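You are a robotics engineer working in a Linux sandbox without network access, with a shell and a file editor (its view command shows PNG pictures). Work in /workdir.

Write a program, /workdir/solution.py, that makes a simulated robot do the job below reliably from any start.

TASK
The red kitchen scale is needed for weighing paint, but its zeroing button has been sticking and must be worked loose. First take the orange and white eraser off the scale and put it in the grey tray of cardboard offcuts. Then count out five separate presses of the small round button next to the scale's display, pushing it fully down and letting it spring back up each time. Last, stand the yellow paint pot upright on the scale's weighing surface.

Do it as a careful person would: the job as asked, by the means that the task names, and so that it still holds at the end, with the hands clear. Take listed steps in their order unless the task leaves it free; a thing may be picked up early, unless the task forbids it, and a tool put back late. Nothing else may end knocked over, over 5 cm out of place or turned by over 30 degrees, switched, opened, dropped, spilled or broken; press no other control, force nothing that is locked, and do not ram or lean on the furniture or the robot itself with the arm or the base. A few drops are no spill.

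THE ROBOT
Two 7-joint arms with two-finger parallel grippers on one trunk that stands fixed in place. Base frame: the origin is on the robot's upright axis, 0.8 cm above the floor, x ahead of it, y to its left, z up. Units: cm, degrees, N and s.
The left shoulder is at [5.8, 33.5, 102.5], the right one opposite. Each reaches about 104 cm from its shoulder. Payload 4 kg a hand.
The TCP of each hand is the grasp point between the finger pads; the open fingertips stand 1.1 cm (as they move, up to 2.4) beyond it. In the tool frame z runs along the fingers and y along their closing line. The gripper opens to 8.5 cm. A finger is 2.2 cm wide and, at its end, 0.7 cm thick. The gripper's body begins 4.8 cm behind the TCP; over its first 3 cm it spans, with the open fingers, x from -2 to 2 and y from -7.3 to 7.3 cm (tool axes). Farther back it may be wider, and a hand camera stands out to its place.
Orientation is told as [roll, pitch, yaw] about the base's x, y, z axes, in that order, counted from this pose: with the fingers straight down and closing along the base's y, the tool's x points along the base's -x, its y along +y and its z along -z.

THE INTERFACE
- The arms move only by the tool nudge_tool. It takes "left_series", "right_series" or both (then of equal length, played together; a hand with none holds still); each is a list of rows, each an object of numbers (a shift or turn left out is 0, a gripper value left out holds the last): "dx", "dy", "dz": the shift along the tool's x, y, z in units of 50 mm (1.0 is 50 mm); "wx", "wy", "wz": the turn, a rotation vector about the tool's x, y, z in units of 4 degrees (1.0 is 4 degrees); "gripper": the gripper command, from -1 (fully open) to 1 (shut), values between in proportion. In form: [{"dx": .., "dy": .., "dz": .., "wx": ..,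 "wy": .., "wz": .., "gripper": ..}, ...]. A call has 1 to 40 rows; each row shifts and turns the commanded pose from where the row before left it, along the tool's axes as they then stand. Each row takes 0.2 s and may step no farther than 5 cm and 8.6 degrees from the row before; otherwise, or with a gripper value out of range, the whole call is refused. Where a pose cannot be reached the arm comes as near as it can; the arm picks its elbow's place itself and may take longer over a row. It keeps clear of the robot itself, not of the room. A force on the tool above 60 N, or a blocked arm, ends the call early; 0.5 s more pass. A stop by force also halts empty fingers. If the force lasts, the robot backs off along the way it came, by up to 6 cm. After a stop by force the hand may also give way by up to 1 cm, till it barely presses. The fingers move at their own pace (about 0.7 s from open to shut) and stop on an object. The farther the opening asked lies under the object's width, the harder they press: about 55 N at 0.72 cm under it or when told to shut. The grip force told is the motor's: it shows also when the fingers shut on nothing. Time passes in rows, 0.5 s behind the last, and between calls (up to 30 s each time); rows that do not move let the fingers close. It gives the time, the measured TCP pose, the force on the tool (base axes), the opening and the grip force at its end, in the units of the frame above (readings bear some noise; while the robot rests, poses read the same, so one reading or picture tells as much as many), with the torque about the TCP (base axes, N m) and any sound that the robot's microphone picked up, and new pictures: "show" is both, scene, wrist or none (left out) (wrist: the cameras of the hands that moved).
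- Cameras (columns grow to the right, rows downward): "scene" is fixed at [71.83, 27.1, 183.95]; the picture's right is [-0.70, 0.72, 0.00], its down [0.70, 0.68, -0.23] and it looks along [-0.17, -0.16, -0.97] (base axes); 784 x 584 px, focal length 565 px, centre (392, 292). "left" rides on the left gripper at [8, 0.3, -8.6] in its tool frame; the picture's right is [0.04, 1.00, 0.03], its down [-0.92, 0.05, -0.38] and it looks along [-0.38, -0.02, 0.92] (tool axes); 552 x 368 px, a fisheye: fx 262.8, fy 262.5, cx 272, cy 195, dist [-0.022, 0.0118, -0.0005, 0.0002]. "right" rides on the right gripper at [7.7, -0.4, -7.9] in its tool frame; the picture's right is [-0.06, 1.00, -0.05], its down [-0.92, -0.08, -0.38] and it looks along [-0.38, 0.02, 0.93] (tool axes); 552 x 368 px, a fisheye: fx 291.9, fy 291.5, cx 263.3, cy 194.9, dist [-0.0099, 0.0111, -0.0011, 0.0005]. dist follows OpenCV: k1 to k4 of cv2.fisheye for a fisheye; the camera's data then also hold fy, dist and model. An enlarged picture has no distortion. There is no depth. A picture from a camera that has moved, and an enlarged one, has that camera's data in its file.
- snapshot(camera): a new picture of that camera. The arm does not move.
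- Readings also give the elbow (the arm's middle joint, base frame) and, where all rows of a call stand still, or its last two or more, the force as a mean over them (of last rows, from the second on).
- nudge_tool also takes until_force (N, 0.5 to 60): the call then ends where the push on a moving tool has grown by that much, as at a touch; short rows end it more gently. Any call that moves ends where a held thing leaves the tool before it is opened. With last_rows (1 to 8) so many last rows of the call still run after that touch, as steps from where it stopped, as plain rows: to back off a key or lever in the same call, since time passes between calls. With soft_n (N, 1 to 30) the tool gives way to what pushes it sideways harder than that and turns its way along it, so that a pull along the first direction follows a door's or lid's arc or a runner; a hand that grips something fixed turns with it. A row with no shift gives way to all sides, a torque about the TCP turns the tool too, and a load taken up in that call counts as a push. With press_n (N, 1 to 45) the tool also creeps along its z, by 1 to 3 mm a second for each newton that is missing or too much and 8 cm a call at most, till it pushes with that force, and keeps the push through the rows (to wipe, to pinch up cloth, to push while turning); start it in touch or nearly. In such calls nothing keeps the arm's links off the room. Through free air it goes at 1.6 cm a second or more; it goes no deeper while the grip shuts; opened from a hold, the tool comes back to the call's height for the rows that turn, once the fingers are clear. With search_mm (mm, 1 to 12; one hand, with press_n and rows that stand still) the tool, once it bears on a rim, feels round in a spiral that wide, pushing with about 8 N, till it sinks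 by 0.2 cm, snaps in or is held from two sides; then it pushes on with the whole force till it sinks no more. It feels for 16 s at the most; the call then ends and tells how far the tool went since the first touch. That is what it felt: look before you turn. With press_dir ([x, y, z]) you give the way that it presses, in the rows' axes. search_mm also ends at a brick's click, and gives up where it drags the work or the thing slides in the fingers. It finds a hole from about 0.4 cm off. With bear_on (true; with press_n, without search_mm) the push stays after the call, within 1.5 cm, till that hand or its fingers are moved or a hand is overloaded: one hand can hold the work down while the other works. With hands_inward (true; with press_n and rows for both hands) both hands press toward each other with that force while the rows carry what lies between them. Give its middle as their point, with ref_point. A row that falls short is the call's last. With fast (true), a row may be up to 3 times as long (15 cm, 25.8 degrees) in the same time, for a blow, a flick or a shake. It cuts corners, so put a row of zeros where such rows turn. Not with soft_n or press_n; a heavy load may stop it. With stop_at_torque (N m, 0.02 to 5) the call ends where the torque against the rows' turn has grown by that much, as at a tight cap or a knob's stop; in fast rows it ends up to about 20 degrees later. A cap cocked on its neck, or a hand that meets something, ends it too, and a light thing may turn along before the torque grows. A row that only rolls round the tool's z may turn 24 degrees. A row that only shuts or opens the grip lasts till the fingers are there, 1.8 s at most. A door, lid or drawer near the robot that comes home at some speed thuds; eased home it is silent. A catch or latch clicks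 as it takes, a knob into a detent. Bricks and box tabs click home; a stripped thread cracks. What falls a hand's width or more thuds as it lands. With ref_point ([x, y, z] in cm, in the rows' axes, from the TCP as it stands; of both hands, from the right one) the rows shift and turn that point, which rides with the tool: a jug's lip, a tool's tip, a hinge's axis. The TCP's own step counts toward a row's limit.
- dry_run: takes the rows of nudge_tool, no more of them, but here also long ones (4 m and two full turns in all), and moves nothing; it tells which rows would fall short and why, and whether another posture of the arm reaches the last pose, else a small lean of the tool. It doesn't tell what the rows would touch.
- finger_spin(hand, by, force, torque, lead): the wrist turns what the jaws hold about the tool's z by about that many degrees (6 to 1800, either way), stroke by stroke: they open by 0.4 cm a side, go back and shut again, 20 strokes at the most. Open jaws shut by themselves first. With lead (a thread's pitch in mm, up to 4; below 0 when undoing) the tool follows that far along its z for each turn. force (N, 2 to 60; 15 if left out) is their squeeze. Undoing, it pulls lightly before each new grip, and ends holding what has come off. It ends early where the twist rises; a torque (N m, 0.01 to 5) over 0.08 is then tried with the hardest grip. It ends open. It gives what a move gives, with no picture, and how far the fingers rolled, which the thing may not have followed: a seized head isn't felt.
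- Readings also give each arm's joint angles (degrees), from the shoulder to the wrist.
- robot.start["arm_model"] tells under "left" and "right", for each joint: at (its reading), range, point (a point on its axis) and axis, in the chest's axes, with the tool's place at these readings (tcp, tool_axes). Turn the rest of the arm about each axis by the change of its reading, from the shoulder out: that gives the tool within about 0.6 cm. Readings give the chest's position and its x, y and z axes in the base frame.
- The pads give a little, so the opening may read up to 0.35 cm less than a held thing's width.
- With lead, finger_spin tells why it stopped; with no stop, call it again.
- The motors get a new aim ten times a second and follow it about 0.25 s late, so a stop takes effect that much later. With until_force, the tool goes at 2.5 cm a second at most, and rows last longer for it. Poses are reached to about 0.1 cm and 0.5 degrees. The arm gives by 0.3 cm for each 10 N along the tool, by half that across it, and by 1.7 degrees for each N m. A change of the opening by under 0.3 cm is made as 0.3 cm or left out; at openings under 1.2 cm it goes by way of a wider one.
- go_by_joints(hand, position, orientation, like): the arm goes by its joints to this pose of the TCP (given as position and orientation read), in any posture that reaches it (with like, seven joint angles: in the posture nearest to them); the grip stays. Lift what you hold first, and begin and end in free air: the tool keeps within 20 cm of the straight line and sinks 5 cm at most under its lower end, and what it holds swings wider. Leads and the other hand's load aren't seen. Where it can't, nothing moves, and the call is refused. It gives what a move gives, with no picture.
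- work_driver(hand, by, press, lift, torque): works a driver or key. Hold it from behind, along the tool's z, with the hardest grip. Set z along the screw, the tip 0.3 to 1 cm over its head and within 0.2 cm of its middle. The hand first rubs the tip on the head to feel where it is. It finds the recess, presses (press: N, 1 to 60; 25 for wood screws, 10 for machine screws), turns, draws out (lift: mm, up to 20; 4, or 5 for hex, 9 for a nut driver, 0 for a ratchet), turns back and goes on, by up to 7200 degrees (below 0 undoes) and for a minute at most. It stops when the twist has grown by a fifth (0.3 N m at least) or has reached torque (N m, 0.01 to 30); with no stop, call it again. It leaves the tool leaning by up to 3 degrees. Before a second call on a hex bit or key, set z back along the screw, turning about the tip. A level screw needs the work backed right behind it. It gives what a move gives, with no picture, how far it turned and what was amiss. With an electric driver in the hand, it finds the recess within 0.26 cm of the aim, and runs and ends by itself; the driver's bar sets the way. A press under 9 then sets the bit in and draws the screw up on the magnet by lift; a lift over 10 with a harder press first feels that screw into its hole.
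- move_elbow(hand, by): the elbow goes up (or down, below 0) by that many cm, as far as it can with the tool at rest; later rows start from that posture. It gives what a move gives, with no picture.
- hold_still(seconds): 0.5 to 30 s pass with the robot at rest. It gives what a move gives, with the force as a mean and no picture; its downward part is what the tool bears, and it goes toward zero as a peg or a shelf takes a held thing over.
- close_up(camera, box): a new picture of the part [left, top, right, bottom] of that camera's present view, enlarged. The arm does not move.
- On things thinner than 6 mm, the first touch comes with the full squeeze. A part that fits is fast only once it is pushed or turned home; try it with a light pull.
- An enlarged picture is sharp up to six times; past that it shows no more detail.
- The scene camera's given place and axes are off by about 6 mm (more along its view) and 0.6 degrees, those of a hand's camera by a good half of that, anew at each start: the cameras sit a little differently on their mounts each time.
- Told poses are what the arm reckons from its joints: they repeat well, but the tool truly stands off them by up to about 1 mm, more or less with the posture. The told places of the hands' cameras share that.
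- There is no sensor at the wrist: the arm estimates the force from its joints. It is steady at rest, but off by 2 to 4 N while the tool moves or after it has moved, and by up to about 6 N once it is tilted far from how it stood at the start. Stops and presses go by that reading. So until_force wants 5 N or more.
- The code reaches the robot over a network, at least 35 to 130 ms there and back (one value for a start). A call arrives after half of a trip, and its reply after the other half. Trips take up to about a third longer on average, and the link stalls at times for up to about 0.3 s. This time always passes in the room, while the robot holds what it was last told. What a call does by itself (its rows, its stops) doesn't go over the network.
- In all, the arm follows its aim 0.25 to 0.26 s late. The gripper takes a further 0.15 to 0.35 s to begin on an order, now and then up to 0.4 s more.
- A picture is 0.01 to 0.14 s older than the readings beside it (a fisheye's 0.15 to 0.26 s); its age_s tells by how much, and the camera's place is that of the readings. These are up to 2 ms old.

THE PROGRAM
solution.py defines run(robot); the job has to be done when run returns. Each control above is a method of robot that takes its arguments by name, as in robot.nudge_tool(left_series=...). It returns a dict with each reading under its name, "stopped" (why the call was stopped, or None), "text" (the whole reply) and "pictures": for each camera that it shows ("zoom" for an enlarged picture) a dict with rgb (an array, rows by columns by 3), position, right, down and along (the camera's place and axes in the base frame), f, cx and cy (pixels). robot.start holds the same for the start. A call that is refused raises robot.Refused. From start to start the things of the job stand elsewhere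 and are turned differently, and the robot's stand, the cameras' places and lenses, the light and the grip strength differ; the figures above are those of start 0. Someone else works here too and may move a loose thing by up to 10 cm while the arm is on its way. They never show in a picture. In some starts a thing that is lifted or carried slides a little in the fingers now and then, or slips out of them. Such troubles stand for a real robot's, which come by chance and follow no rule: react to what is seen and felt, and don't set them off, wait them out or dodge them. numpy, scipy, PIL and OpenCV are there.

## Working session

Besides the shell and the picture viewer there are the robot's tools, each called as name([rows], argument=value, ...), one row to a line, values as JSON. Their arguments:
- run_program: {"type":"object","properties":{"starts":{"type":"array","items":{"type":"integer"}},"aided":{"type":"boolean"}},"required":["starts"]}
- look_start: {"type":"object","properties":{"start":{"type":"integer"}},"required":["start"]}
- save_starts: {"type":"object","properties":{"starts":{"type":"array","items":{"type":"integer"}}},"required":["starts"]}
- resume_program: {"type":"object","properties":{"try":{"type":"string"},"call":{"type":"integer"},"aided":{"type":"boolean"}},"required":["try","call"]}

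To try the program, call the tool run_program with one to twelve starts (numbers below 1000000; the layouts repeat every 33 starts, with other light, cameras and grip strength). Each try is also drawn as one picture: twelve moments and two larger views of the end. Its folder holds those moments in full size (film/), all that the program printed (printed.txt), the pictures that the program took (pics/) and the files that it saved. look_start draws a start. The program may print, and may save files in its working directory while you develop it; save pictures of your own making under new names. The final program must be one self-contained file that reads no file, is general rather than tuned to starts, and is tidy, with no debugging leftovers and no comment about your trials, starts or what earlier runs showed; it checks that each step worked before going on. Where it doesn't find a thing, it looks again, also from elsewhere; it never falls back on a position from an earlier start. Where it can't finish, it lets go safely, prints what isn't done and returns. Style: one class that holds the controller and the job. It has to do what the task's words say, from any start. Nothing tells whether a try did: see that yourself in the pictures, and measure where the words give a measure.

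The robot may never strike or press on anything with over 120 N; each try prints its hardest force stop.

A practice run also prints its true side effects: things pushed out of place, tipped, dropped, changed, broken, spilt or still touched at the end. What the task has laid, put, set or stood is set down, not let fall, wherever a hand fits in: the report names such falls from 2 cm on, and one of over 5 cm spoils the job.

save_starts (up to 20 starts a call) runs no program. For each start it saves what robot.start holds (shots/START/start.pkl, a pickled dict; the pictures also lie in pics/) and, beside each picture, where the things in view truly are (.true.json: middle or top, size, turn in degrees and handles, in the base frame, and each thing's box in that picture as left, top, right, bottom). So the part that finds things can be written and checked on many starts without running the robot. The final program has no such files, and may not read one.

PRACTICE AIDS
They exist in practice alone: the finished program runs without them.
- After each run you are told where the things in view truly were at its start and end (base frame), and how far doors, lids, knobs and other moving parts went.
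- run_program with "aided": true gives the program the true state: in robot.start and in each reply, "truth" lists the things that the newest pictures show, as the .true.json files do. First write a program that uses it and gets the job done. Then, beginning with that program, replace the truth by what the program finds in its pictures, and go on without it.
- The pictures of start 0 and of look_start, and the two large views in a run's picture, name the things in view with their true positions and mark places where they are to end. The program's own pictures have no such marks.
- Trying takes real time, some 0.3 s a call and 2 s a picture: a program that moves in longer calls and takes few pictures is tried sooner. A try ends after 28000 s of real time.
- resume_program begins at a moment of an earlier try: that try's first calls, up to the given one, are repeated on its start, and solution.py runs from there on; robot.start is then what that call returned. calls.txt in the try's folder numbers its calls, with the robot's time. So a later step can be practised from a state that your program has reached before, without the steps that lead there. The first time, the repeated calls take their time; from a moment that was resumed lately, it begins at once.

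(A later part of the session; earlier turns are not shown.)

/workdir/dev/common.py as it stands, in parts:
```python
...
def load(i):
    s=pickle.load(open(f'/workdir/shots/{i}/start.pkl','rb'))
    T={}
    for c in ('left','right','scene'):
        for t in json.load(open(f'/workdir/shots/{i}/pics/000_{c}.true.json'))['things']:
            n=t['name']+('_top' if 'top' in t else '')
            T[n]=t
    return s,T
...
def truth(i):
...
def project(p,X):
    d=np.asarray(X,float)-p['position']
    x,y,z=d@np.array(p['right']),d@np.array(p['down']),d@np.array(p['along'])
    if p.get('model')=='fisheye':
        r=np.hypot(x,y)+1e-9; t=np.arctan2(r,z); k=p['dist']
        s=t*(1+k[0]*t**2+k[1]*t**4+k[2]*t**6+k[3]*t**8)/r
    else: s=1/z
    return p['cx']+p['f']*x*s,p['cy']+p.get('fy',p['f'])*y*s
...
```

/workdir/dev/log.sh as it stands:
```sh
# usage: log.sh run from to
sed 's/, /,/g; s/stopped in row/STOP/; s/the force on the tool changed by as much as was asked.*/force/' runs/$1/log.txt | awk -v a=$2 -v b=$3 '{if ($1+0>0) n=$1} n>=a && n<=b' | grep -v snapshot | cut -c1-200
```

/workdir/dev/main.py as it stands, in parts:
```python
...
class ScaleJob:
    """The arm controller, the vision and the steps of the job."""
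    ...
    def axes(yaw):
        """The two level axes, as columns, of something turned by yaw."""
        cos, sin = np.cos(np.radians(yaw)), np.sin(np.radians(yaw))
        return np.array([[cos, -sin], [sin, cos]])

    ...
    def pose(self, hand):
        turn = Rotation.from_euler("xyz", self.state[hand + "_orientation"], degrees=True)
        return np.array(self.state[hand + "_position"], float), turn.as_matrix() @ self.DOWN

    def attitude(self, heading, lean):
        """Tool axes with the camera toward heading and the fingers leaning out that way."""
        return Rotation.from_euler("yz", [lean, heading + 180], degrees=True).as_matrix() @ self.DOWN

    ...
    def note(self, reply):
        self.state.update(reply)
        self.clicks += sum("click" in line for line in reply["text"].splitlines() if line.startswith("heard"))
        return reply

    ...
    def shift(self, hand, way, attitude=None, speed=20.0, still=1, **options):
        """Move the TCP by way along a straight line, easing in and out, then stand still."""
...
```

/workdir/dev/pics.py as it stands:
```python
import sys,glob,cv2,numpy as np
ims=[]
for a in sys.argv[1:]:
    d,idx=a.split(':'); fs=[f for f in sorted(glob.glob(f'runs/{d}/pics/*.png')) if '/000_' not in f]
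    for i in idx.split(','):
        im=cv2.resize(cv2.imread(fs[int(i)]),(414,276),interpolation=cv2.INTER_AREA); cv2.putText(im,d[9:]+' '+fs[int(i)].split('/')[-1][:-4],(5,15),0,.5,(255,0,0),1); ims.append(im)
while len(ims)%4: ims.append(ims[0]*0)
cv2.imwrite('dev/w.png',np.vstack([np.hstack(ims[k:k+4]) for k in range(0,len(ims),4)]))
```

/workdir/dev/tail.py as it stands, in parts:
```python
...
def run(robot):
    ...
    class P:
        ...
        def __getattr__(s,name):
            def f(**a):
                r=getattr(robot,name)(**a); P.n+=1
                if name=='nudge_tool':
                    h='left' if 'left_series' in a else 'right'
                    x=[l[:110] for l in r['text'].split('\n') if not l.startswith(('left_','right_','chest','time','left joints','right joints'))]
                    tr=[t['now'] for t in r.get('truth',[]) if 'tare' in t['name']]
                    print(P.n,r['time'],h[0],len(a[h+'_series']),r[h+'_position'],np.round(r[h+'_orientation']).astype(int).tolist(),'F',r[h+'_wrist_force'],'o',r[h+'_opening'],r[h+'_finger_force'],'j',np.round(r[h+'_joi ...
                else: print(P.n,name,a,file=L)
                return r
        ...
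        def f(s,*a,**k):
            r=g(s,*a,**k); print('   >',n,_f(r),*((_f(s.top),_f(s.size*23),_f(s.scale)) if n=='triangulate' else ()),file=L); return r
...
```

```bash
cd /workdir && sh dev/log.sh 008_start3 12 36 | cut -c1-170; echo; sh dev/log.sh 008_start5 12 28 | cut -c1-170
```

```text
12 22.2 l 2 [68.82,0.85,90.98] [0,10,140] F [2.0,0.0,-1.7] o 8.52 0.0 j [46,-41,77,30]
   > see_eraser {xy=[68.8,1.56] yaw=50.19 length=4.07 width=2.67 fill=0.81 score=0.36 foot=82.89}
14 23.2 l 2 [68.79,1.57,87.42] [0,10,140] F [0.4,-0.2,-2.9] o 8.52 0.0 j [51,-42,72,33]
   > see_eraser {xy=[68.69,1.65] yaw=51.34 length=4.20 width=2.63 fill=0.76 score=0.33 foot=82.89}
16 24.3 l 2 [68.66,1.7,87.17] [0,10,141] F [1.0,0.0,-1.8] o 8.52 0.2 j [52,-41,71,32]
17 26.1 l 6 [68.67,1.66,85.29] [0,10,142] F [0.4,2.4,-2.1] o 8.52 0.0 j [53,-43,69,33]
18 28.7 l 20 [68.71,1.72,84.47] [0,10,142] F [-0.3,3.0,-0.3] o 8.52 0.2 j [54,-43,68,33] STOP 10 (left hand): force
   > lower_to_touch 0.32
19 29.6 l 2 [68.66,1.7,85.23] [0,10,142] F [-0.2,0.7,-1.9] o 8.52 0.0 j [54,-43,69,33]
   > see_eraser {xy=[68.68,1.73] yaw=51.34 length=4.44 width=2.90 fill=0.86 score=0.25 foot=82.89}
21 31.5 l 2 [68.66,1.71,85.25] [0,10,142] F [-0.1,0.7,-1.8] o 6.64 78.5 j [54,-43,69,33]
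22 33.3 l 6 [68.67,1.66,88.65] [0,10,142] F [0.2,0.5,-1.3] o 6.64 77.6 j [51,-41,73,31]
23 36.7 l 14 [66.8,30.02,88.53] [0,10,176] F [0.8,0.9,-0.8] o 6.64 78.1 j [78,-44,62,31]
   > see_rim {xy=[66.56,30.64] yaw=-88 score=0.42}
25 38.2 l 2 [66.47,30.69,88.65] [0,10,177] F [1.6,0.1,-2.4] o 6.64 77.7 j [79,-44,62,31]
   > see_rim {xy=[66.54,30.78] yaw=-89 score=0.44}
27 40.8 l 9 [66.58,30.65,86.84] [0,10,177] F [1.0,-0.4,-0.3] o 6.64 78.3 j [80,-45,60,32] STOP 7 (left hand): force
   > lower_to_touch 2.68
28 42.4 l 5 [66.45,30.7,88.59] [0,10,177] F [1.7,0.1,-2.7] o 6.64 77.7 j [79,-43,61,30]
29 43.3 l 2 [66.55,30.77,88.55] [0,10,177] F [0.8,0.3,-3.1] o 6.64 77.7 j [79,-44,61,31]
   > see_rim {xy=[66.68,30.44] yaw=-89 score=0.44}
31 45.8 l 9 [66.53,30.69,86.83] [0,10,177] F [1.5,-0.2,-1.1] o 6.64 78.0 j [80,-44,59,32] STOP 7 (left hand): force
   > lower_to_touch 2.67
32 47.4 l 5 [66.52,30.71,88.57] [0,10,177] F [0.9,1.1,-2.8] o 6.64 78.2 j [79,-43,61,31]
33 48.3 l 2 [66.63,30.5,88.51] [0,10,177] F [1.3,0.9,-1.5] o 6.64 78.3 j [79,-43,61,30]
   > see_rim {xy=[66.66,30.42] yaw=-90 score=0.45}
35 50.9 l 9 [66.66,30.38,86.87] [0,10,177] F [0.7,2.5,-1.5] o 6.64 77.4 j [80,-43,59,30] STOP 7 (left hand): force
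   > lower_to_touch 2.71
36 52.5 l 5 [66.63,30.44,88.5] [0,10,177] F [1.1,0.9,-1.4] o 6.64 78.4 j [79,-42,61,29]

   > see_eraser {xy=[69.77,-2.77] yaw=39.17 length=3.84 width=2.41 fill=0.94 score=0.43 foot=79.23}
13 17.8 l 2 [69.79,-2.69,83.6] [0,15,129] F [0.0,0.6,0.8] o 8.52 0.0 j [51,-45,64,44]
14 19.6 l 6 [69.74,-2.74,81.78] [0,15,129] F [0.6,1.0,1.4] o 8.52 0.0 j [52,-45,62,44]
15 22.6 l 20 [69.71,-2.73,80.76] [0,15,129] F [1.6,0.0,0.7] o 8.52 0.2 j [53,-46,62,46] STOP 12 (left hand): force
   > lower_to_touch 0.20
16 23.6 l 2 [69.7,-2.68,81.55] [0,15,129] F [2.2,0.3,-0.8] o 8.52 0.2 j [53,-46,62,45]
   > see_eraser {xy=[69.81,-2.75] yaw=39.81 length=3.86 width=2.58 fill=0.93 score=0.35 foot=79.23}
18 25.7 l 2 [69.7,-2.68,81.57] [0,15,129] F [2.0,0.2,-0.8] o 6.36 26.5 j [53,-46,62,45]
19 27.5 l 6 [69.76,-2.69,84.85] [0,15,129] F [0.5,1.3,-3.7] o 6.36 26.2 j [51,-44,65,44]
20 31.9 l 19 [62.16,39.59,84.95] [0,15,150] F [1.0,-0.4,-1.4] o 6.36 26.8 j [92,-50,52,79]
   > see_rim {xy=[62.24,39.16] yaw=56 score=0.65}
22 34.8 l 9 [62.21,39.58,81.69] [0,15,150] F [-0.5,2.3,-0.9] o 6.36 26.6 j [94,-52,48,82]
23 37.7 l 20 [62.26,39.55,80.63] [0,15,150] F [-1.2,2.0,0.5] o 6.36 26.7 j [94,-54,46,83] STOP 11 (left hand): force
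   > lower_to_touch 0.09
24 39.0 l 2 [62.27,39.55,80.62] [0,15,150] F [-1.4,2.0,0.4] o 7.36 0.1 j [94,-54,46,83]
25 41.2 l 8 [62.28,39.58,91.62] [0,15,150] F [0.4,0.5,-1.9] o 7.36 0.0 j [88,-43,59,73]
26 42.6 l 2 [62.28,39.59,91.59] [0,15,150] F [0.4,0.5,-1.9] o 8.52 0.0 j [88,-43,59,73]
27 45.0 l 8 [59.35,39.22,99.46] [0,12,-174] F [-0.4,-0.2,-0.9] o 8.52 0.1 j [87,-36,66,30]
   > see_eraser {xy=[62.08,39.78] yaw=59.04 length=3.68 width=2.26 fill=0.85 score=0.43 foot=77.58}
   > see_rim {xy=[62.1,39.38] yaw=57 score=0.73}
```

```bash
cd /workdir && ls runs/008_start3/pics | grep png | grep -v 000_ | cat -n | tr '\n' ' '; ls runs/008_start9/pics | grep png | grep -v 000_ | cat -n | tr '\n' ' '; python3 dev/pics.py 008_start3:0,7,8,14 008_start5:6,7 008_start9:7,18,19,20 008_start7:10,11
```

```text
     1	006_scene.png      2	007_left.png      3	008_right.png      4	010_right.png      5	015_left.png      6	018_left.png      7	024_left.png      8	029_left.png      9	031_left.png     10	036_left.png     11	041_left.png     12	046_left.png     13	051_left.png     14	059_left.png     15	063_right.png     16	068_right.png     17	108_right.png     18	110_right.png     19	113_right.png     20	127_left.png     21	128_scene.png     22	135_right.png      1	007_scene.png      2	008_left.png      3	009_right.png      4	011_left.png      5	014_left.png      6	019_left.png      7	021_left.png      8	025_left.png      9	031_left.png     10	033_left.png     11	042_left.png     12	045_left.png     13	050_left.png     14	095_right.png     15	097_right.png     16	100_right.png     17	114_left.png     18	115_scene.png     19	125_right.png     20	130_left.png     21	132_left.png     22	136_left.png     23	138_left.png     24	140_left.png     25	145_left.png     26	147_left.png     27	149_left.png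     28	154_left.png     29	156_left.png     30	158_left.png     31	162_left.png     32	165_left.png     33	167_left.png     34	171_left.png     35	173_left.png     36	175_left.png     37	180_left.png 
```

View /workdir/dev/w.png

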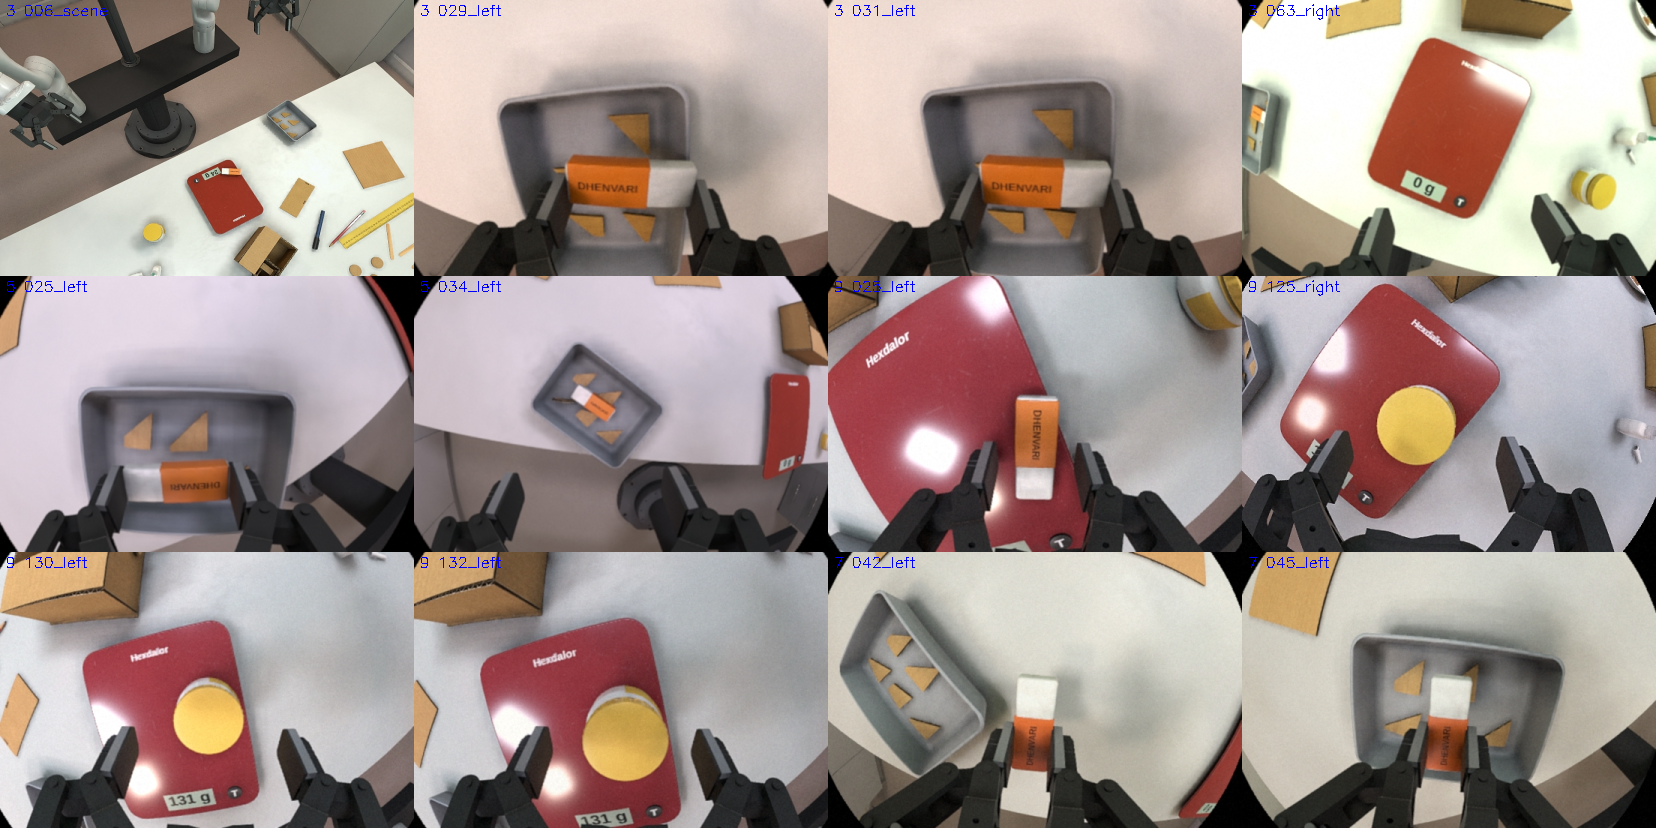

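```bash
cd /workdir && sh dev/log.sh 008_start9 0 24 | cut -c1-170; cat runs/008_start9/pics/011_left.json; cat > dev/rp.py <<'E'
import json,glob,cv2,numpy as np
def pic(f):
    p=json.load(open(f[:-4]+'.json')); p['rgb']=cv2.imread(f)[...,::-1].copy(); p['position']=np.array(p['position']); p['name']=f.split('/')[-1][:-4]; return p
def pics(run): return [pic(f) for f in sorted(glob.glob(f'/workdir/runs/{run}/pics/*.png')) if '/000_' not in f]
E
python3 - <<'E'
import sys; sys.path.insert(0,'dev')
from common import *
for i in range(33):
    T=truth(i); print(i,T['kitchen scale']['size'][1],*[round(a/b,3) for a,b in ((T['kitchen scale']['size'][1],23),(T['offcut tray']['size'][0],15.7),(T['yellow paint pot']['size'][0],6.1),(T['eraser']['size'][0],6.5))],end=' | ' if i%3<2 else '\n')
E
```

```text
1 2.6 l 7 [33.96,16.41,117.03] [0,0,112] F [0.5,0.6,1.5] o 8.52 0.1 j [82,1,96,37]
2 5.2 l 10 [41.99,33.55,117.03] [0,35,155] F [0.2,-0.8,0.2] o 8.52 0.0 j [106,-22,63,48]
3 7.6 r 7 [35.81,-11.29,116.69] [0,0,-112] F [-0.4,0.0,-0.2] o 8.52 0.1 j [78,-12,98,47]
4 10.3 r 10 [42.05,-33.48,117.04] [0,35,-155] F [-1.1,0.5,-1.5] o 8.52 0.1 j [107,24,63,0]
   > see_scale {xy=[71.16,4.02] yaw=-13.57 length=22.78 width=17.60 fill=0.93 score=0.82}
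   > see_scale None
   > see_scale None
   > triangulate False 87.04 23.00 None
8 13.8 l 13 [67.01,5.98,106.71] [0,17,156] F [-0.2,0.2,0.8] o 8.52 0.1 j [50,2,74,-1]
   > see_scale {xy=[71.12,4.39] yaw=-14.04 length=20.04 width=15.48 fill=0.88 score=0.82}
   > triangulate False 87.04 23.00 None
10 15.6 l 5 [64.41,12.05,110.17] [0,12,160] F [1.4,-1.0,1.2] o 8.52 0.1 j [48,2,84,0]
   > see_scale {xy=[70.6,5.3] yaw=-14.04 length=19.94 width=15.62 fill=0.84 score=0.81}
   > triangulate True 80.71 23.87 {xy=[70.9,4.36] yaw=-13.57}
   > see_rim {xy=[64.1,29.74] yaw=-29 score=0.73}
   > see_pot {xy=[70.6,-22.6] yaw=0 score=0.84 foot=78.74}
   > see_eraser {xy=[69.14,-3.01] yaw=-36.87 length=4.01 width=2.53 fill=0.89 score=0.51 foot=80.71}
   > choose_eraser_grip {hand=left turn=0 lean=15 width=2.39 release=1.00 cost=3.14}
12 17.9 l 2 [64.42,12.03,110.14] [0,12,160] F [1.9,-0.4,1.2] o 4.84 0.0 j [48,2,85,0]
13 20.1 l 8 [68.84,-2.83,92.63] [0,15,143] F [1.9,0.6,2.7] o 4.84 0.1 j [47,4,66,6]
14 21.1 l 2 [69.0,-2.88,89.39] [0,15,143] F [0.9,1.1,0.6] o 4.84 0.1 j [50,4,61,6]
   > see_eraser {xy=[68.18,-2.08] yaw=-37.87 length=4.29 width=2.57 fill=0.94 score=0.43 foot=80.71}
16 22.3 l 2 [67.98,-1.87,86.0] [0,15,142] F [1.3,-0.7,2.3] o 4.84 0.1 j [58,4,54,8]
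   > see_eraser {xy=[68.26,-2.19] yaw=-36.87 length=4.44 width=2.65 fill=0.83 score=0.37 foot=80.71}
18 23.4 l 2 [68.13,-2.18,85.68] [0,15,143] F [0.2,0.8,1.8] o 4.84 0.1 j [57,4,54,6]
19 24.8 l 5 [68.15,-2.17,85.42] [0,15,143] F [0.9,0.6,2.3] o 4.84 0.2 j [57,4,53,6] STOP 4 (left hand): force
   > lower_to_touch 2.39
20 25.7 l 2 [68.11,-2.14,85.78] [0,15,143] F [-0.2,0.4,0.3] o 4.84 0.1 j [57,4,54,6]
   > see_eraser {xy=[68.24,-2.16] yaw=-37.87 length=4.34 width=2.64 fill=0.86 score=0.38 foot=80.71}
22 27.4 l 2 [68.11,-2.14,85.79] [0,15,143] F [-0.2,0.1,0.4] o 2.36 60.7 j [57,4,54,6]
23 29.1 l 6 [68.08,-2.13,89.24] [0,15,143] F [-0.1,-0.3,-2.2] o 2.36 61.1 j [55,4,58,6]
24 32.7 l 15 [63.98,29.52,89.22] [0,15,-124] F [1.0,-1.2,-0.1] o 2.36 60.5 j [80,-4,54,-60]
{"position": [71.73, 4.11, 116.39], "right": [-0.3947, -0.9187, 0.0162], "down": [-0.9047, 0.3916, 0.1682], "along": [-0.161, 0.0517, -0.9856], "f": 292.8, "cx": 279.5, "cy": 182.1, "fy": 292.4, "dist": [-0.007, -0.002, -0.0027, -0.0004], "model": "fisheye", "age_s": 0.221}0 23.0 1.0 1.0 1.0 1.0 | 1 23.5 1.022 1.019 1.016 1.015 | 2 20.8 0.904 0.904 0.902 0.908
3 23.6 1.026 1.025 1.016 1.031 | 4 23.5 1.022 1.019 1.016 1.015 | 5 22.6 0.983 0.981 0.984 0.985
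6 23.7 1.03 1.032 1.016 1.031 | 7 22.6 0.983 0.981 0.984 0.985 | 8 23.5 1.022 1.022 1.016 1.015
9 23.45098039215686 1.02 1.022 1.016 1.015 | 10 22.6 0.983 0.981 0.967 0.985 | 11 23.1 1.004 1.0 1.0 1.0
12 20.895424836601308 0.908 0.911 0.902 0.908 | 13 23.7 1.03 1.032 1.033 1.031 | 14 23.6 1.026 1.025 1.016 1.015
15 20.294117647058822 0.882 0.884 0.885 0.877 | 16 23.0 1.0 1.0 0.984 1.0 | 17 23.0 1.0 1.0 1.0 1.0
18 21.2 0.922 0.924 0.918 0.923 | 19 21.3 0.926 0.924 0.918 0.923 | 20 20.4 0.887 0.885 0.885 0.877
21 22.6 0.983 0.981 0.967 0.985 | 22 20.9 0.909 0.911 0.902 0.908 | 23 22.6 0.983 0.981 0.967 0.985
24 22.8 0.991 0.987 0.984 0.985 | 25 23.2 1.009 1.006 1.0 1.0 | 26 21.3 0.926 0.924 0.918 0.923
27 23.6 1.026 1.025 1.016 1.031 | 28 23.2 1.009 1.006 1.0 1.0 | 29 23.7 1.03 1.032 1.016 1.031
30 23.6 1.026 1.025 1.016 1.031 | 31 23.45098039215686 1.02 1.022 1.016 1.015 | 32 23.2 1.009 1.006 1.0 1.0
```

```bash
cd /workdir && grep -m1 "out of reach" runs/008_start9/log.txt; sed -n 108,113p runs/008_start9/calls.txt | cut -c1-300; python3 - <<'E'
import sys; sys.path.insert(0,'dev')
from common import *
s,_=load(9)
for h in ('left','right'):
    m=s['arm_model'][h]
    for k,v in m.items(): print(h,k,np.round(v,2).tolist())
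for i in (0,2,9,3,4,5,6,7,8):
    s,_=load(i); print(i,s['left_joint angles'],s['right_joint angles'],s['right_elbow'])
E
sh dev/log.sh 008_start2 68 100 | cut -c1-130
```

```text
90 142.8 r 8 [72.2, -1.43, 88.91] [0, 25, -155] F [-1.0, -0.7, -3.6] o 6.12 36.7 j [68, 91, 75, -40] right hand out of reach, approached as far as the arm can: row 3 (row 3: joint 1 at its end (1 is at the shoul
108 164.8 s snapshot
109 165.8 s nudge_tool
110 167.1 s nudge_tool
111 168.9 s nudge_tool
112 168.9 s snapshot
113 170.8 s nudge_tool
left at [13.63, 2.21, -17.68, 81.58, 0.62, 96.22, 148.69]
left range [[-175.0, 175.0], [-126.0, 126.0], [-175.0, 175.0], [2.0, 145.0], [-175.0, 175.0], [-117.0, 117.0], [-175.0, 175.0]]
left point [[6.0, 33.0, -12.84], [6.13, 33.52, 0.0], [7.06, 33.95, 21.02], [7.52, 33.22, 42.05], [24.9, 21.93, 44.35], [33.9, 16.46, 45.52], [33.91, 16.42, 28.77]]
left axis [[0.0, 0.0, -1.0], [0.24, 0.97, 0.0], [0.04, -0.01, 1.0], [0.52, 0.85, -0.01], [0.85, -0.52, 0.11], [0.52, 0.86, -0.0], [0.0, -0.0, -1.0]]
68 111.6 l 5 [56.56,3.76,85.8] [0,0,150] F [-1.0,1.8,-1.0] o 0.0 69.2 j [70,31,68,-20]
69 113.6 l 2 [56.55,3.75,85.8] [0,0,150] F [-1.0,1.7,-1.1] o 8.51 0.1 j [70,31,68,-20]
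   > choose_pot_grip {hand=right lean=15 width=5.50 release=3.50 cost=0.12}
70 117.2 l 12 [42.09,33.56,99.1] [0,35,155] F [-1.6,2.4,-0.4] o 8.51 0.1 j [132,11,23,24]
71 120.8 r 11 [66.78,-14.62,85.82] [0,15,-162] F [-2.1,-0.7,0.9] o 8.51 0.0 j [80,42,49,-26]
72 121.8 r 2 [66.78,-14.58,83.45] [0,15,-163] F [-1.0,-1.5,0.1] o 8.51 0.2 j [82,47,48,-31]
   > see_pot {xy=[66.28,-12.56] yaw=0 score=0.86 foot=71.85}
74 122.9 r 2 [66.34,-12.56,83.7] [0,15,-160] F [-1.8,-1.3,-0.2] o 8.51 0.1 j [81,48,48,-30]
   > see_pot {xy=[66.24,-12.52] yaw=0 score=0.86 foot=71.85}
76 124.1 r 2 [66.19,-12.54,80.3] [0,15,-161] F [-0.3,-2.0,-0.1] o 8.51 0.0 j [83,52,46,-34]
   > see_pot {xy=[66.2,-12.56] yaw=0 score=0.85 foot=71.85}
78 127.8 r 15 [66.19,-12.59,74.71] [0,15,-161] F [-0.5,-1.5,1.5] o 8.51 0.0 j [84,59,41,-40]
   > see_pot {xy=[66.16,-12.6] yaw=0 score=0.71 foot=71.85}
80 129.7 r 2 [66.21,-12.61,74.75] [0,15,-161] F [-0.5,-1.7,1.4] o 5.28 83.7 j [84,59,42,-40]
81 131.5 r 6 [66.22,-12.57,78.45] [0,15,-161] F [-0.4,-0.4,-0.9] o 5.28 84.3 j [83,57,46,-37]
82 133.7 r 8 [66.06,-9.73,78.41] [0,15,-159] F [-0.7,-1.0,-1.1] o 5.28 84.1 j [81,57,47,-37]
83 135.9 r 8 [65.89,-6.82,78.4] [0,15,-156] F [0.0,-3.0,-2.5] o 5.28 83.8 j [79,65,53,-40]
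84 138.1 r 8 [65.79,-3.96,78.46] [0,15,-154] F [-0.1,-1.8,-0.5] o 5.28 85.1 j [76,76,62,-42]
85 139.9 r 8 [65.75,-2.06,78.38] [0,15,-153] F [-0.8,0.0,-0.8] o 5.28 84.5 j [74,92,78,-43] right hand out of reach,approached as 
86 140.9 r 9 [65.76,-2.07,78.42] [0,15,-153] F [-0.8,-0.2,-0.8] o 5.28 84.1 j [74,92,78,-43] right hand out of reach,approached as
87 141.9 r 11 [65.84,-2.09,78.51] [0,15,-153] F [-0.9,0.1,-0.7] o 5.28 84.6 j [74,92,78,-44] right hand out of reach,approached as
88 142.9 r 15 [65.9,-2.12,78.45] [0,15,-153] F [-0.3,0.2,-0.4] o 5.28 84.6 j [74,92,78,-43] right hand out of reach,approached as 
89 144.2 r 28 [66.01,-2.11,78.48] [0,15,-154] F [0.4,-0.7,-0.3] o 5.28 84.6 j [74,92,77,-44] right hand out of reach,approached as
   > see_scale {xy=[63.47,10.41] yaw=8.53 length=20.72 width=16.19 fill=0.79 score=0.67}
91 145.7 r 4 [66.0,-2.11,77.66] [0,15,-154] F [0.4,-0.6,0.2] o 5.28 84.4 j [74,93,77,-44]
92 150.3 r 20 [65.95,-2.07,74.78] [0,15,-154] F [-0.1,-0.8,5.3] o 5.28 84.4 j [75,95,74,-45]
   > lower_to_touch None
93 152.3 r 2 [65.95,-2.07,74.78] [0,15,-154] F [0.9,-0.3,1.1] o 8.51 0.0 j [75,94,74,-45]
94 154.1 r 8 [66.02,-2.29,82.67] [0,15,-154] F [-0.3,-2.1,-0.2] o 8.51 0.1 j [73,85,77,-42] right hand out of reach,approached as 
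95 155.9 r 6 [63.34,-3.69,93.61] [0,12,-153] F [-0.5,-1.1,0.2] o 8.51 0.1 j [68,74,87,-37]
   > see_pot {xy=[65.8,-1.6] yaw=0 score=0.87 foot=71.85}
   > see_scale {xy=[63.42,10.95] yaw=8.53 length=20.78 width=16.04 fill=0.73 score=0.81}
   > choose_pot_grip {hand=left lean=10 width=5.50 release=3.50 cost=0.60}
97 159.4 r 13 [42.04,-33.55,99.05] [0,35,-155] F [-0.6,-3.5,0.6] o 8.51 0.1 j [135,71,73,-47]
98 163.1 l 14 [65.66,-1.78,85.9] [0,10,120] F [-1.1,-0.6,0.3] o 8.51 0.0 j [52,38,68,14]
99 164.1 l 2 [65.76,-1.58,83.7] [0,10,119] F [-1.3,1.1,0.3] o 8.51 0.1 j [53,38,66,14]
   > see_pot {xy=[65.92,-2.36] yaw=0 score=0.86 foot=71.85}Traceback (most recent call last):
  File "<stdin>", line 6, in <module>
    return _wrapfunc(a, 'round', decimals=decimals, out=out)
    return _wrapit(obj, method, *args, **kwds)
    result = getattr(arr, method)(*args, **kwds)
numpy._core._exceptions._UFuncOutputCastingError: Cannot cast ufunc 'multiply' output from dtype('float64') to dtype('bool') with casting rule 'same_kind'
```

```bash
cd /workdir && sed -i "s/np.round(r\[h+'_joint angles'\]\[3:\])/np.round(r[h+'_joint angles'])/; s/l\[:110\]/l[:200]/" dev/tail.py && cat dev/main.py > solution.py && cat >> solution.py <<'E'

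def run(robot):
    j=ScaleJob.__new__(ScaleJob); j.robot=robot; j.state=dict(robot.start); j.parked=set(); j.clicks=0
    def p(t,r=None):
        s=j.state; print(t,s['right_position'],s['right_joint angles'],s['right_elbow'],'L',s['left_joint angles'],s['left_elbow'],[l[:400] for l in (r['text'].split('\n') if r else []) if not l.startswith(('left_','right_','chest','time','left joints','right joints'))])
    p('start')
    p('a',j.shift('right',np.array([0,6.,0]),speed=8))
    p('b',j.shift('right',np.array([0,6.,0]),speed=8))
    p('elbow',j.note(robot.move_elbow(hand='right',by=20)))
    p('c',j.shift('right',np.array([0,6.,0]),speed=8))
    p('d',j.shift('right',np.array([0,6.,0]),speed=8))
E
python3 - <<'E'
import sys; sys.path.insert(0,'dev')
from common import *
s,_=load(9)
print({k:v for k,v in s['arm_model']['right'].items() if k not in('point','axis')})
for i in (0,2,9,3,4,5,6,7,8):
    s,_=load(i); print(i,s['left_joint angles'],s['right_joint angles'],s['right_elbow'])
E
```

```text
{'at': [34.23, 7.77, -1.85, 75.92, 0.27, 96.29, 143.95], 'range': [[-175.0, 175.0], [-126.0, 126.0], [-175.0, 175.0], [2.0, 145.0], [-175.0, 175.0], [-117.0, 117.0], [-175.0, 175.0]], 'slides': [False, False, False, False, False, False, False], 'tcp': [35.88, -11.33, 14.2], 'tool_axes': [[-1.0, 0.0003, -0.0005], [0.0003, 1.0, 0.0], [0.0005, 0.0, -1.0]]}
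0 [-19.6, 31.2, -58.6, 79.8, 26.5, 83.5, 141.8] [0.6, 15.2, -32.6, 75.6, 8.1, 91.5, 148.0] [16.71, -33.5, 143.2]
2 [24.6, 32.3, 55.7, 90.5, -27.7, 71.9, -144.2] [14.0, 36.5, -26.0, 69.0, 15.4, 77.9, 141.2] [30.21, -27.6, 136.5]
9 [13.6, 2.2, -17.7, 81.6, 0.6, 96.2, 148.7] [34.2, 7.8, -1.8, 75.9, 0.3, 96.3, 144.0] [10.99, -30.3, 144.18]
3 [1.8, 10.4, -23.6, 76.4, 4.2, 94.0, 155.3] [14.2, 7.0, -23.6, 80.5, 2.7, 93.0, 142.5] [10.89, -32.4, 144.28]
4 [-1.1, 18.9, -38.6, 82.2, 11.8, 83.0, 142.6] [-9.9, 13.7, -41.6, 77.5, 9.0, 92.2, 149.4] [15.29, -35.31, 143.49]
5 [-0.8, 27.9, -33.0, 75.9, 15.0, 80.5, 148.6] [-21.7, 15.9, -56.7, 81.8, 13.2, 89.2, 145.8] [15.9, -37.8, 143.1]
6 [-6.8, 13.6, -36.4, 87.5, 8.1, 81.6, 150.0] [7.7, 17.4, -27.9, 72.0, 8.1, 92.4, 145.8] [18.3, -31.93, 142.71]
7 [-15.0, 21.2, -38.7, 81.2, 13.2, 81.9, 156.4] [-19.2, 15.3, -53.1, 82.5, 12.2, 88.1, 146.6] [15.69, -37.21, 143.2]
8 [4.4, 11.7, -21.7, 84.9, 4.3, 84.3, 153.8] [8.0, 19.8, -30.5, 75.6, 9.9, 87.3, 142.5] [19.91, -31.69, 142.22]
```

resume_program(try="008_start2", call=81)

```text
start 2: the program ran to its end; ended at 138 s after 5 calls; force stops 0; side effects: paint yellow is still touched; picture: runs/009_start2/film.png
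truly, at the start (base frame, cm): eraser middle [65.7, 15.5, 74.1], turned 55.0 degrees; offcut tray top [62.8, 52.3, 72.2], turned -64.0 degrees; kitchen scale tare button middle [56.4, 4.1, 73.6], slid to -0.0 (shut 0.0, open 0.2); yellow paint pot middle [66.5, -13.1, 74.6], turned -89.0 degrees; kitchen scale pan top [65.4, 10.7, 73.5], turned -81.0 degrees; yellow paint lid middle [66.5, -13.1, 77.2], turned -89.0 degrees; cardboard offcut middle [62.6, 48.2, 72.3], turned -65.0 degrees; cardboard offcut middle [60.9, 51.6, 72.3], turned -74.0 degrees; offcut tray middle [62.8, 52.3, 73.7], turned -64.0 degrees; cardboard offcut middle [59.3, 55.0, 72.3], turned -76.0 degrees; cardboard offcut middle [64.6, 53.0, 72.3], turned -62.0 degrees; cardboard offcut middle [63.0, 56.4, 72.3], turned -68.0 degrees; kitchen scale middle [63.7, 10.5, 72.7], turned -81.0 degrees; cardboard top panel middle [78.8, 38.3, 72.0], turned -41.0 degrees; glue tip cap middle [78.1, -16.7, 72.3], turned 48.0 degrees; cardboard strip middle [82.6, 9.5, 80.7], turned -92.0 degrees
truly, at the end (base frame, cm): eraser middle [63.5, 52.3, 73.0], turned 24.0 degrees; offcut tray top [62.8, 52.3, 72.2], turned -64.0 degrees; kitchen scale tare button middle [56.4, 4.1, 73.6], slid to -0.0 (shut 0.0, open 0.2); yellow paint pot middle [66.2, -3.1, 78.3], turned -86.0 degrees; kitchen scale pan top [65.4, 10.7, 73.5], turned -81.0 degrees; yellow paint lid middle [66.2, -3.1, 80.9], turned -86.0 degrees; kitchen scale middle [63.7, 10.5, 72.7], turned -81.0 degrees; glue tip cap middle [78.1, -16.7, 72.3], turned 48.0 degrees; instant glue bottle middle [85.0, -8.9, 76.7], turned -91.0 degrees; cardboard strip middle [82.6, 9.5, 80.7], turned -92.0 degrees; open box crank middle [86.6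, 5.2, 75.4], turned to -0.0 degrees (shut 0.0, open 360.0); open cardboard box middle [84.9, 9.4, 76.2], turned -94.0 degrees; cardboard paddle middle [88.4, 6.3, 78.1], slid to -0.01 (shut -0.6, open 0.1); cardboard offcut middle [62.6, 48.2, 72.3], turned -65.0 degrees; coin bank drawer middle [92.0, -28.7, 72.8], slid to 0.0 (shut 0.0, open 7.8); cardboard coin bank middle [92.3, -29.0, 76.8], turned -138.0 degrees
truly, parts that move: kitchen scale tare button slides from 0 (shut) to 2 (open) mm: -0 at the start, -0 to 1.9 on the way, -0 at the end; open box crank turns from 0 (shut) to 360 (open) degrees: -0 at the start, -0 to -0 on the way, -0 at the end; cardboard paddle slides from -6 (shut) to 1 (open) mm: -0.1 at the start, -0.1 to -0.1 on the way, -0.1 at the end; coin bank drawer slides from 0 (shut) to 78 (open) mm: 0 at the start, 0 to 0 on the way, 0 at the end; push rod slides from 0 (shut) to 23 (open) mm: -0.1 at the start, -0.1 to -0.1 on the way, -0.1 at the end
start [66.23, -12.57, 78.44] [173.1, -58.6, 134.8, 83.1, 56.8, 45.5, -37.4] [41.59, -35.71, 124.8] L [-105.4, 22.9, -102.6, 131.7, 10.9, 23.1, 24.1] [0.51, 47.9, 141.5] []
a [66.21, -6.6, 78.49] [175.4, -66.4, 121.1, 77.9, 69.9, 57.2, -46.6] [44.28, -34.59, 119.8] L [-105.4, 22.9, -102.6, 131.7, 10.9, 23.1, 24.1] [0.51, 47.9, 141.5] []
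b [66.19, -3.21, 78.44] [175.4, -83.4, 92.2, 74.0, 94.7, 80.5, -51.3] [47.69, -35.1, 107.89] L [-105.4, 23.0, -102.6, 131.7, 10.9, 23.1, 24.1] [0.51, 47.9, 141.5] ['right hand out of reach, approached as far as the arm can: row 4 (row 4: joint 1 at its end (1 is at the shoulder); short by 1.0 cm and 0.0 degrees)']
elbow [66.18, -3.24, 78.46] [175.4, -81.8, 95.0, 74.1, 92.3, 78.3, -51.3] [47.51, -35.1, 109.1] L [-105.4, 22.9, -102.6, 131.7, 10.9, 23.1, 24.1] [0.51, 47.9, 141.5] ['right hand out of reach, approached as far as the arm can: row 1']
c [66.18, -3.16, 78.49] [175.5, -82.8, 93.2, 73.9, 93.7, 79.7, -51.2] [47.61, -35.09, 108.41] L [-105.4, 22.9, -102.6, 131.7, 10.9, 23.1, 24.1] [0.51, 47.9, 141.5] ['right hand out of reach, approached as far as the arm can: row 1 (row 1: joint 1 at its end (1 is at the shoulder); short by 0.5 cm and 0.0 degrees)']
d [66.18, -3.11, 78.44] [175.5, -83.5, 92.1, 73.9, 94.7, 80.6, -51.2] [47.71, -34.99, 107.91] L [-105.4, 22.9, -102.6, 131.7, 10.9, 23.1, 24.1] [0.51, 47.9, 141.5] ['right hand out of reach, approached as far as the arm can: row 1 (row 1: joint 1 at its end (1 is at the shoulder); short by 0.5 cm and 0.0 degrees)']
```

```bash
cd /workdir && cat > /tmp/o.py <<'E'
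import sys; sys.path.insert(0,'dev')
from common import *
from main import *
D=[(load(i)[0],truth(i)) for i in range(40)]
C=np.array([s['pictures']['scene']['position'] for s,_ in D]); print(np.round(C).astype(int).tolist())
J=np.array([s[h+'_joint angles'] for s,_ in D for h in('left','right')]); print(J.min(0),J.max(0))
print(D[0][0]['left_joint angles'],D[33][0]['left_joint angles'])
H=np.array([[s['left_position'][2]-T['kitchen scale']['foot_top_z'][0],s['right_position'][2]-T['kitchen scale']['foot_top_z'][0]] for s,T in D]); print(H.min(1).min(),H.max(1).min(),H.max())
def segd(a,b,c,d):
    t=np.linspace(0,1,60)[:,None]; P=a+(b-a)*t; Q=c+(d-c)*t[::3]
    return np.linalg.norm(P[:,None]-Q[None],axis=2).min()
for x,y,hd,lean in [(42,33.5,25,35),(53,38,55,40),(48,42,55,40),(46,46,60,40),(44,48,60,42),(48,42,60,35),(46,42,65,35)]:
    occ=0; vis=[]; sing=[]
    for s,T in D:
        j=ScaleJob(SimpleNamespace(start=s)); cam=np.array(s['pictures']['scene']['position']); n=0
        for h,sg in (('left',1),('right',-1)):
            A=j.attitude(-hd*sg,lean); p=np.array([x,y*sg,j.rest_height]); w=p-31.3*A[:,2]; e=j.arms[h].shoulder+[0,0,42]
            sing.append(np.linalg.norm(w-e))
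            for nm,r in (('kitchen scale',8),('offcut tray',5),('yellow paint pot',2)):
                c=np.array(T[nm]['centre'])
                occ+=min(segd(c,cam,p,w),segd(c,cam,w,e))<6+r
            S=T['kitchen scale']; cs=[np.array([*(np.array(S['centre'][:2])+j.axes(S['yaw'])@(np.array(S['size'][:2])/2*[a,b])),S['centre'][2]+1]) for a in(-1,1) for b in(-1,1)]
            q=dict(s['pictures'][h]); p0,A0=j.pose(h); R=A@A0.T
            q['position']=p+R@(np.array(q['position'])-p0)
            for k in('right','down','along'): q[k]=R@np.array(q[k])
            u,v=project(q,np.array(cs)); n+=(v.min()>5)&(v.max()<235)&(u.min()>60)&(u.max()<490)
        vis.append(n)
    print((x,y,hd,lean),'occ',occ,'seen',np.bincount(vis,minlength=3),'sing',round(min(sing),1),'wrist',np.round(w[:2]))
E
python3 /tmp/o.py
```

```text
[[72, 27, 184], [82, -6, 174], [66, 52, 171], [85, -21, 181], [61, 1, 186], [82, 22, 178], [51, 26, 189], [89, 6, 182], [76, 38, 186], [69, 2, 180], [57, 48, 180], [45, 11, 182], [74, 1, 173], [68, 12, 182], [65, 13, 184], [95, 4, 161], [72, -2, 179], [81, 0, 183], [44, 26, 177], [34, -13, 167], [72, -19, 162], [91, 32, 181], [52, -18, 166], [83, -6, 179], [64, 39, 175], [60, 21, 179], [81, -2, 164], [75, -8, 182], [53, 12, 185], [71, 1, 182], [76, -10, 184], [78, 2, 177], [55, 3, 180], [69, -4, 184], [80, -19, 174], [50, 32, 177], [90, -4, 182], [68, -13, 183], [53, 26, 182], [72, 42, 184]]
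[ -45.1  -32.3  -87.5   69.   -27.7   71.1 -158.9] [125.2  43.1  84.3  91.8  38.7 109.5 160.1]
[-19.6, 31.2, -58.6, 79.8, 26.5, 83.5, 141.8] [-12.1, 12.4, -40.6, 86.2, 8.1, 84.4, 151.4]
23.480000000000004 26.599999999999994 36.14
(42, 33.5, 25, 35) occ 1 seen [16 13 11] sing 21.0 wrist [ 26. -41.]
(53, 38, 55, 40) occ 6 seen [ 9 18 13] sing 41.1 wrist [ 41. -54.]
(48, 42, 55, 40) occ 1 seen [17 17  6] sing 39.3 wrist [ 36. -58.]
(46, 46, 60, 40) occ 1 seen [27 11  2] sing 42.3 wrist [ 36. -63.]
(44, 48, 60, 42) occ 0 seen [24 13  3] sing 42.7 wrist [ 34. -66.]
(48, 42, 60, 35) occ 1 seen [36  4  0] sing 40.7 wrist [ 39. -58.]
(46, 42, 65, 35) occ 1 seen [34  6  0] sing 40.6 wrist [ 38. -58.]
```

View /workdir/runs/008_start2/film.png

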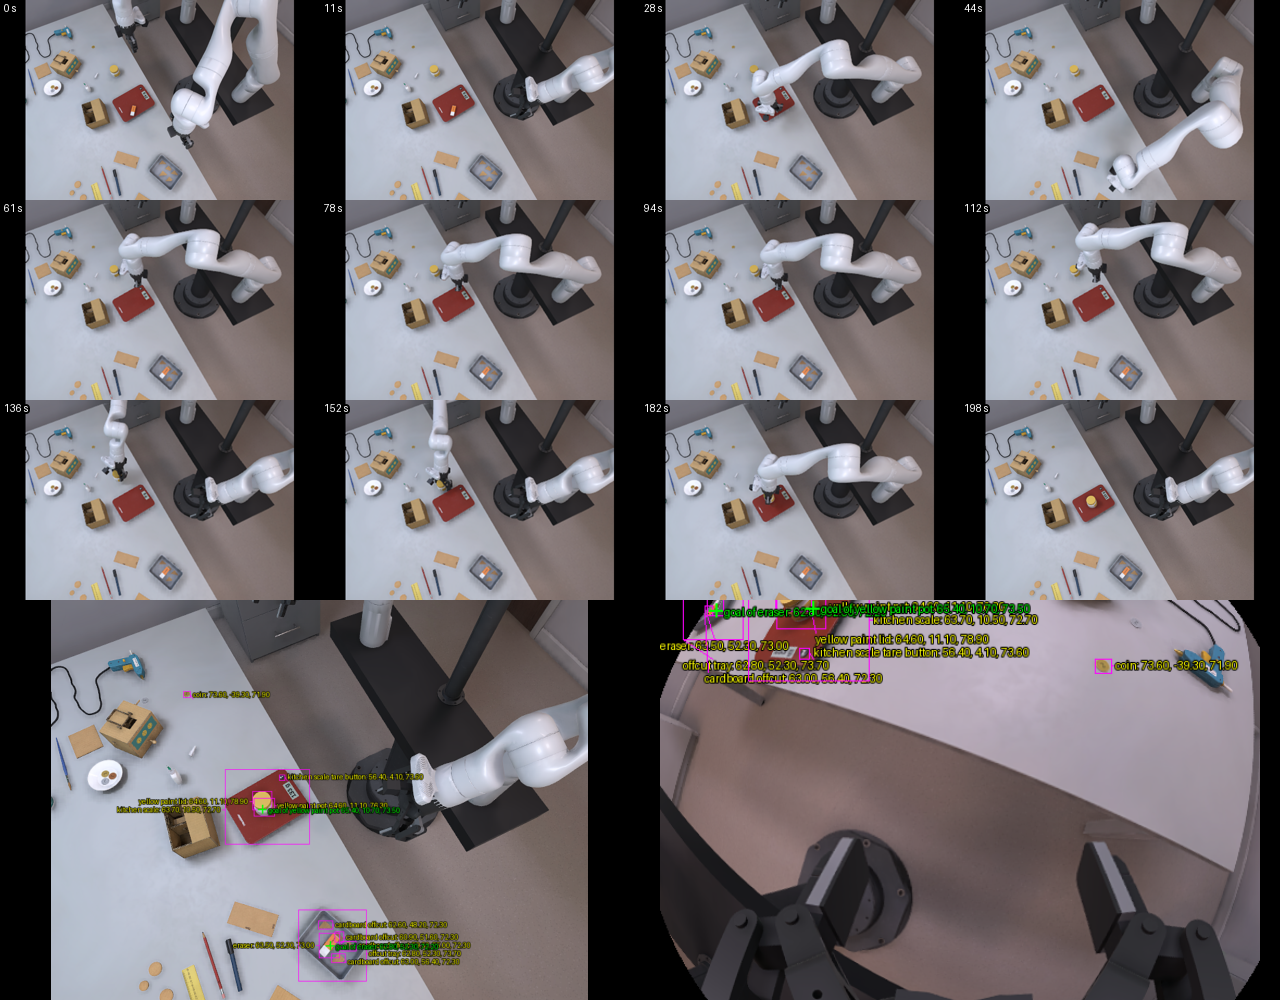

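```bash
cd /workdir && sed -i 's/^for x,y,hd,lean in .*/for x,y,hd,lean in [(53,38,55,45),(52,38,55,48),(52,40,55,48),(51,39,55,45),(50,38,58,45),(54,40,52,48)]:/; s/^C=.*//' /tmp/o.py && cat >> /tmp/o.py <<'E'
for i,(s,_) in enumerate(D):
    for h in ('left','right'):
        q=s[h+'_joint angles']
        if q[1]<3 or abs(q[0])>50: print(i,h,q)
E
python3 /tmp/o.py
```

```text
[ -45.1  -32.3  -87.5   69.   -27.7   71.1 -158.9] [125.2  43.1  84.3  91.8  38.7 109.5 160.1]
[-19.6, 31.2, -58.6, 79.8, 26.5, 83.5, 141.8] [-12.1, 12.4, -40.6, 86.2, 8.1, 84.4, 151.4]
23.480000000000004 26.599999999999994 36.14
(53, 38, 55, 45) occ 6 seen [ 0 14 26] sing 41.2 wrist [ 40. -56.]
(52, 38, 55, 48) occ 5 seen [ 0  4 36] sing 40.5 wrist [ 39. -57.]
(52, 40, 55, 48) occ 3 seen [ 0  6 34] sing 41.6 wrist [ 39. -59.]
(51, 39, 55, 45) occ 3 seen [ 1 18 21] sing 40.1 wrist [ 38. -57.]
(50, 38, 58, 45) occ 2 seen [ 1 18 21] sing 39.8 wrist [ 38. -57.]
(54, 40, 52, 48) occ 5 seen [ 0  4 36] sing 42.0 wrist [ 40. -58.]
9 left [13.6, 2.2, -17.7, 81.6, 0.6, 96.2, 148.7]
13 left [125.2, -31.2, 67.1, 80.9, 30.5, 109.5, 129.6]
21 left [58.2, 21.9, 79.4, 88.0, -21.5, 87.9, -158.9]
30 right [120.1, -17.3, 84.3, 82.7, 17.4, 98.5, 146.6]
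32 right [117.6, -32.3, 80.7, 88.1, 32.1, 96.5, 145.5]
```

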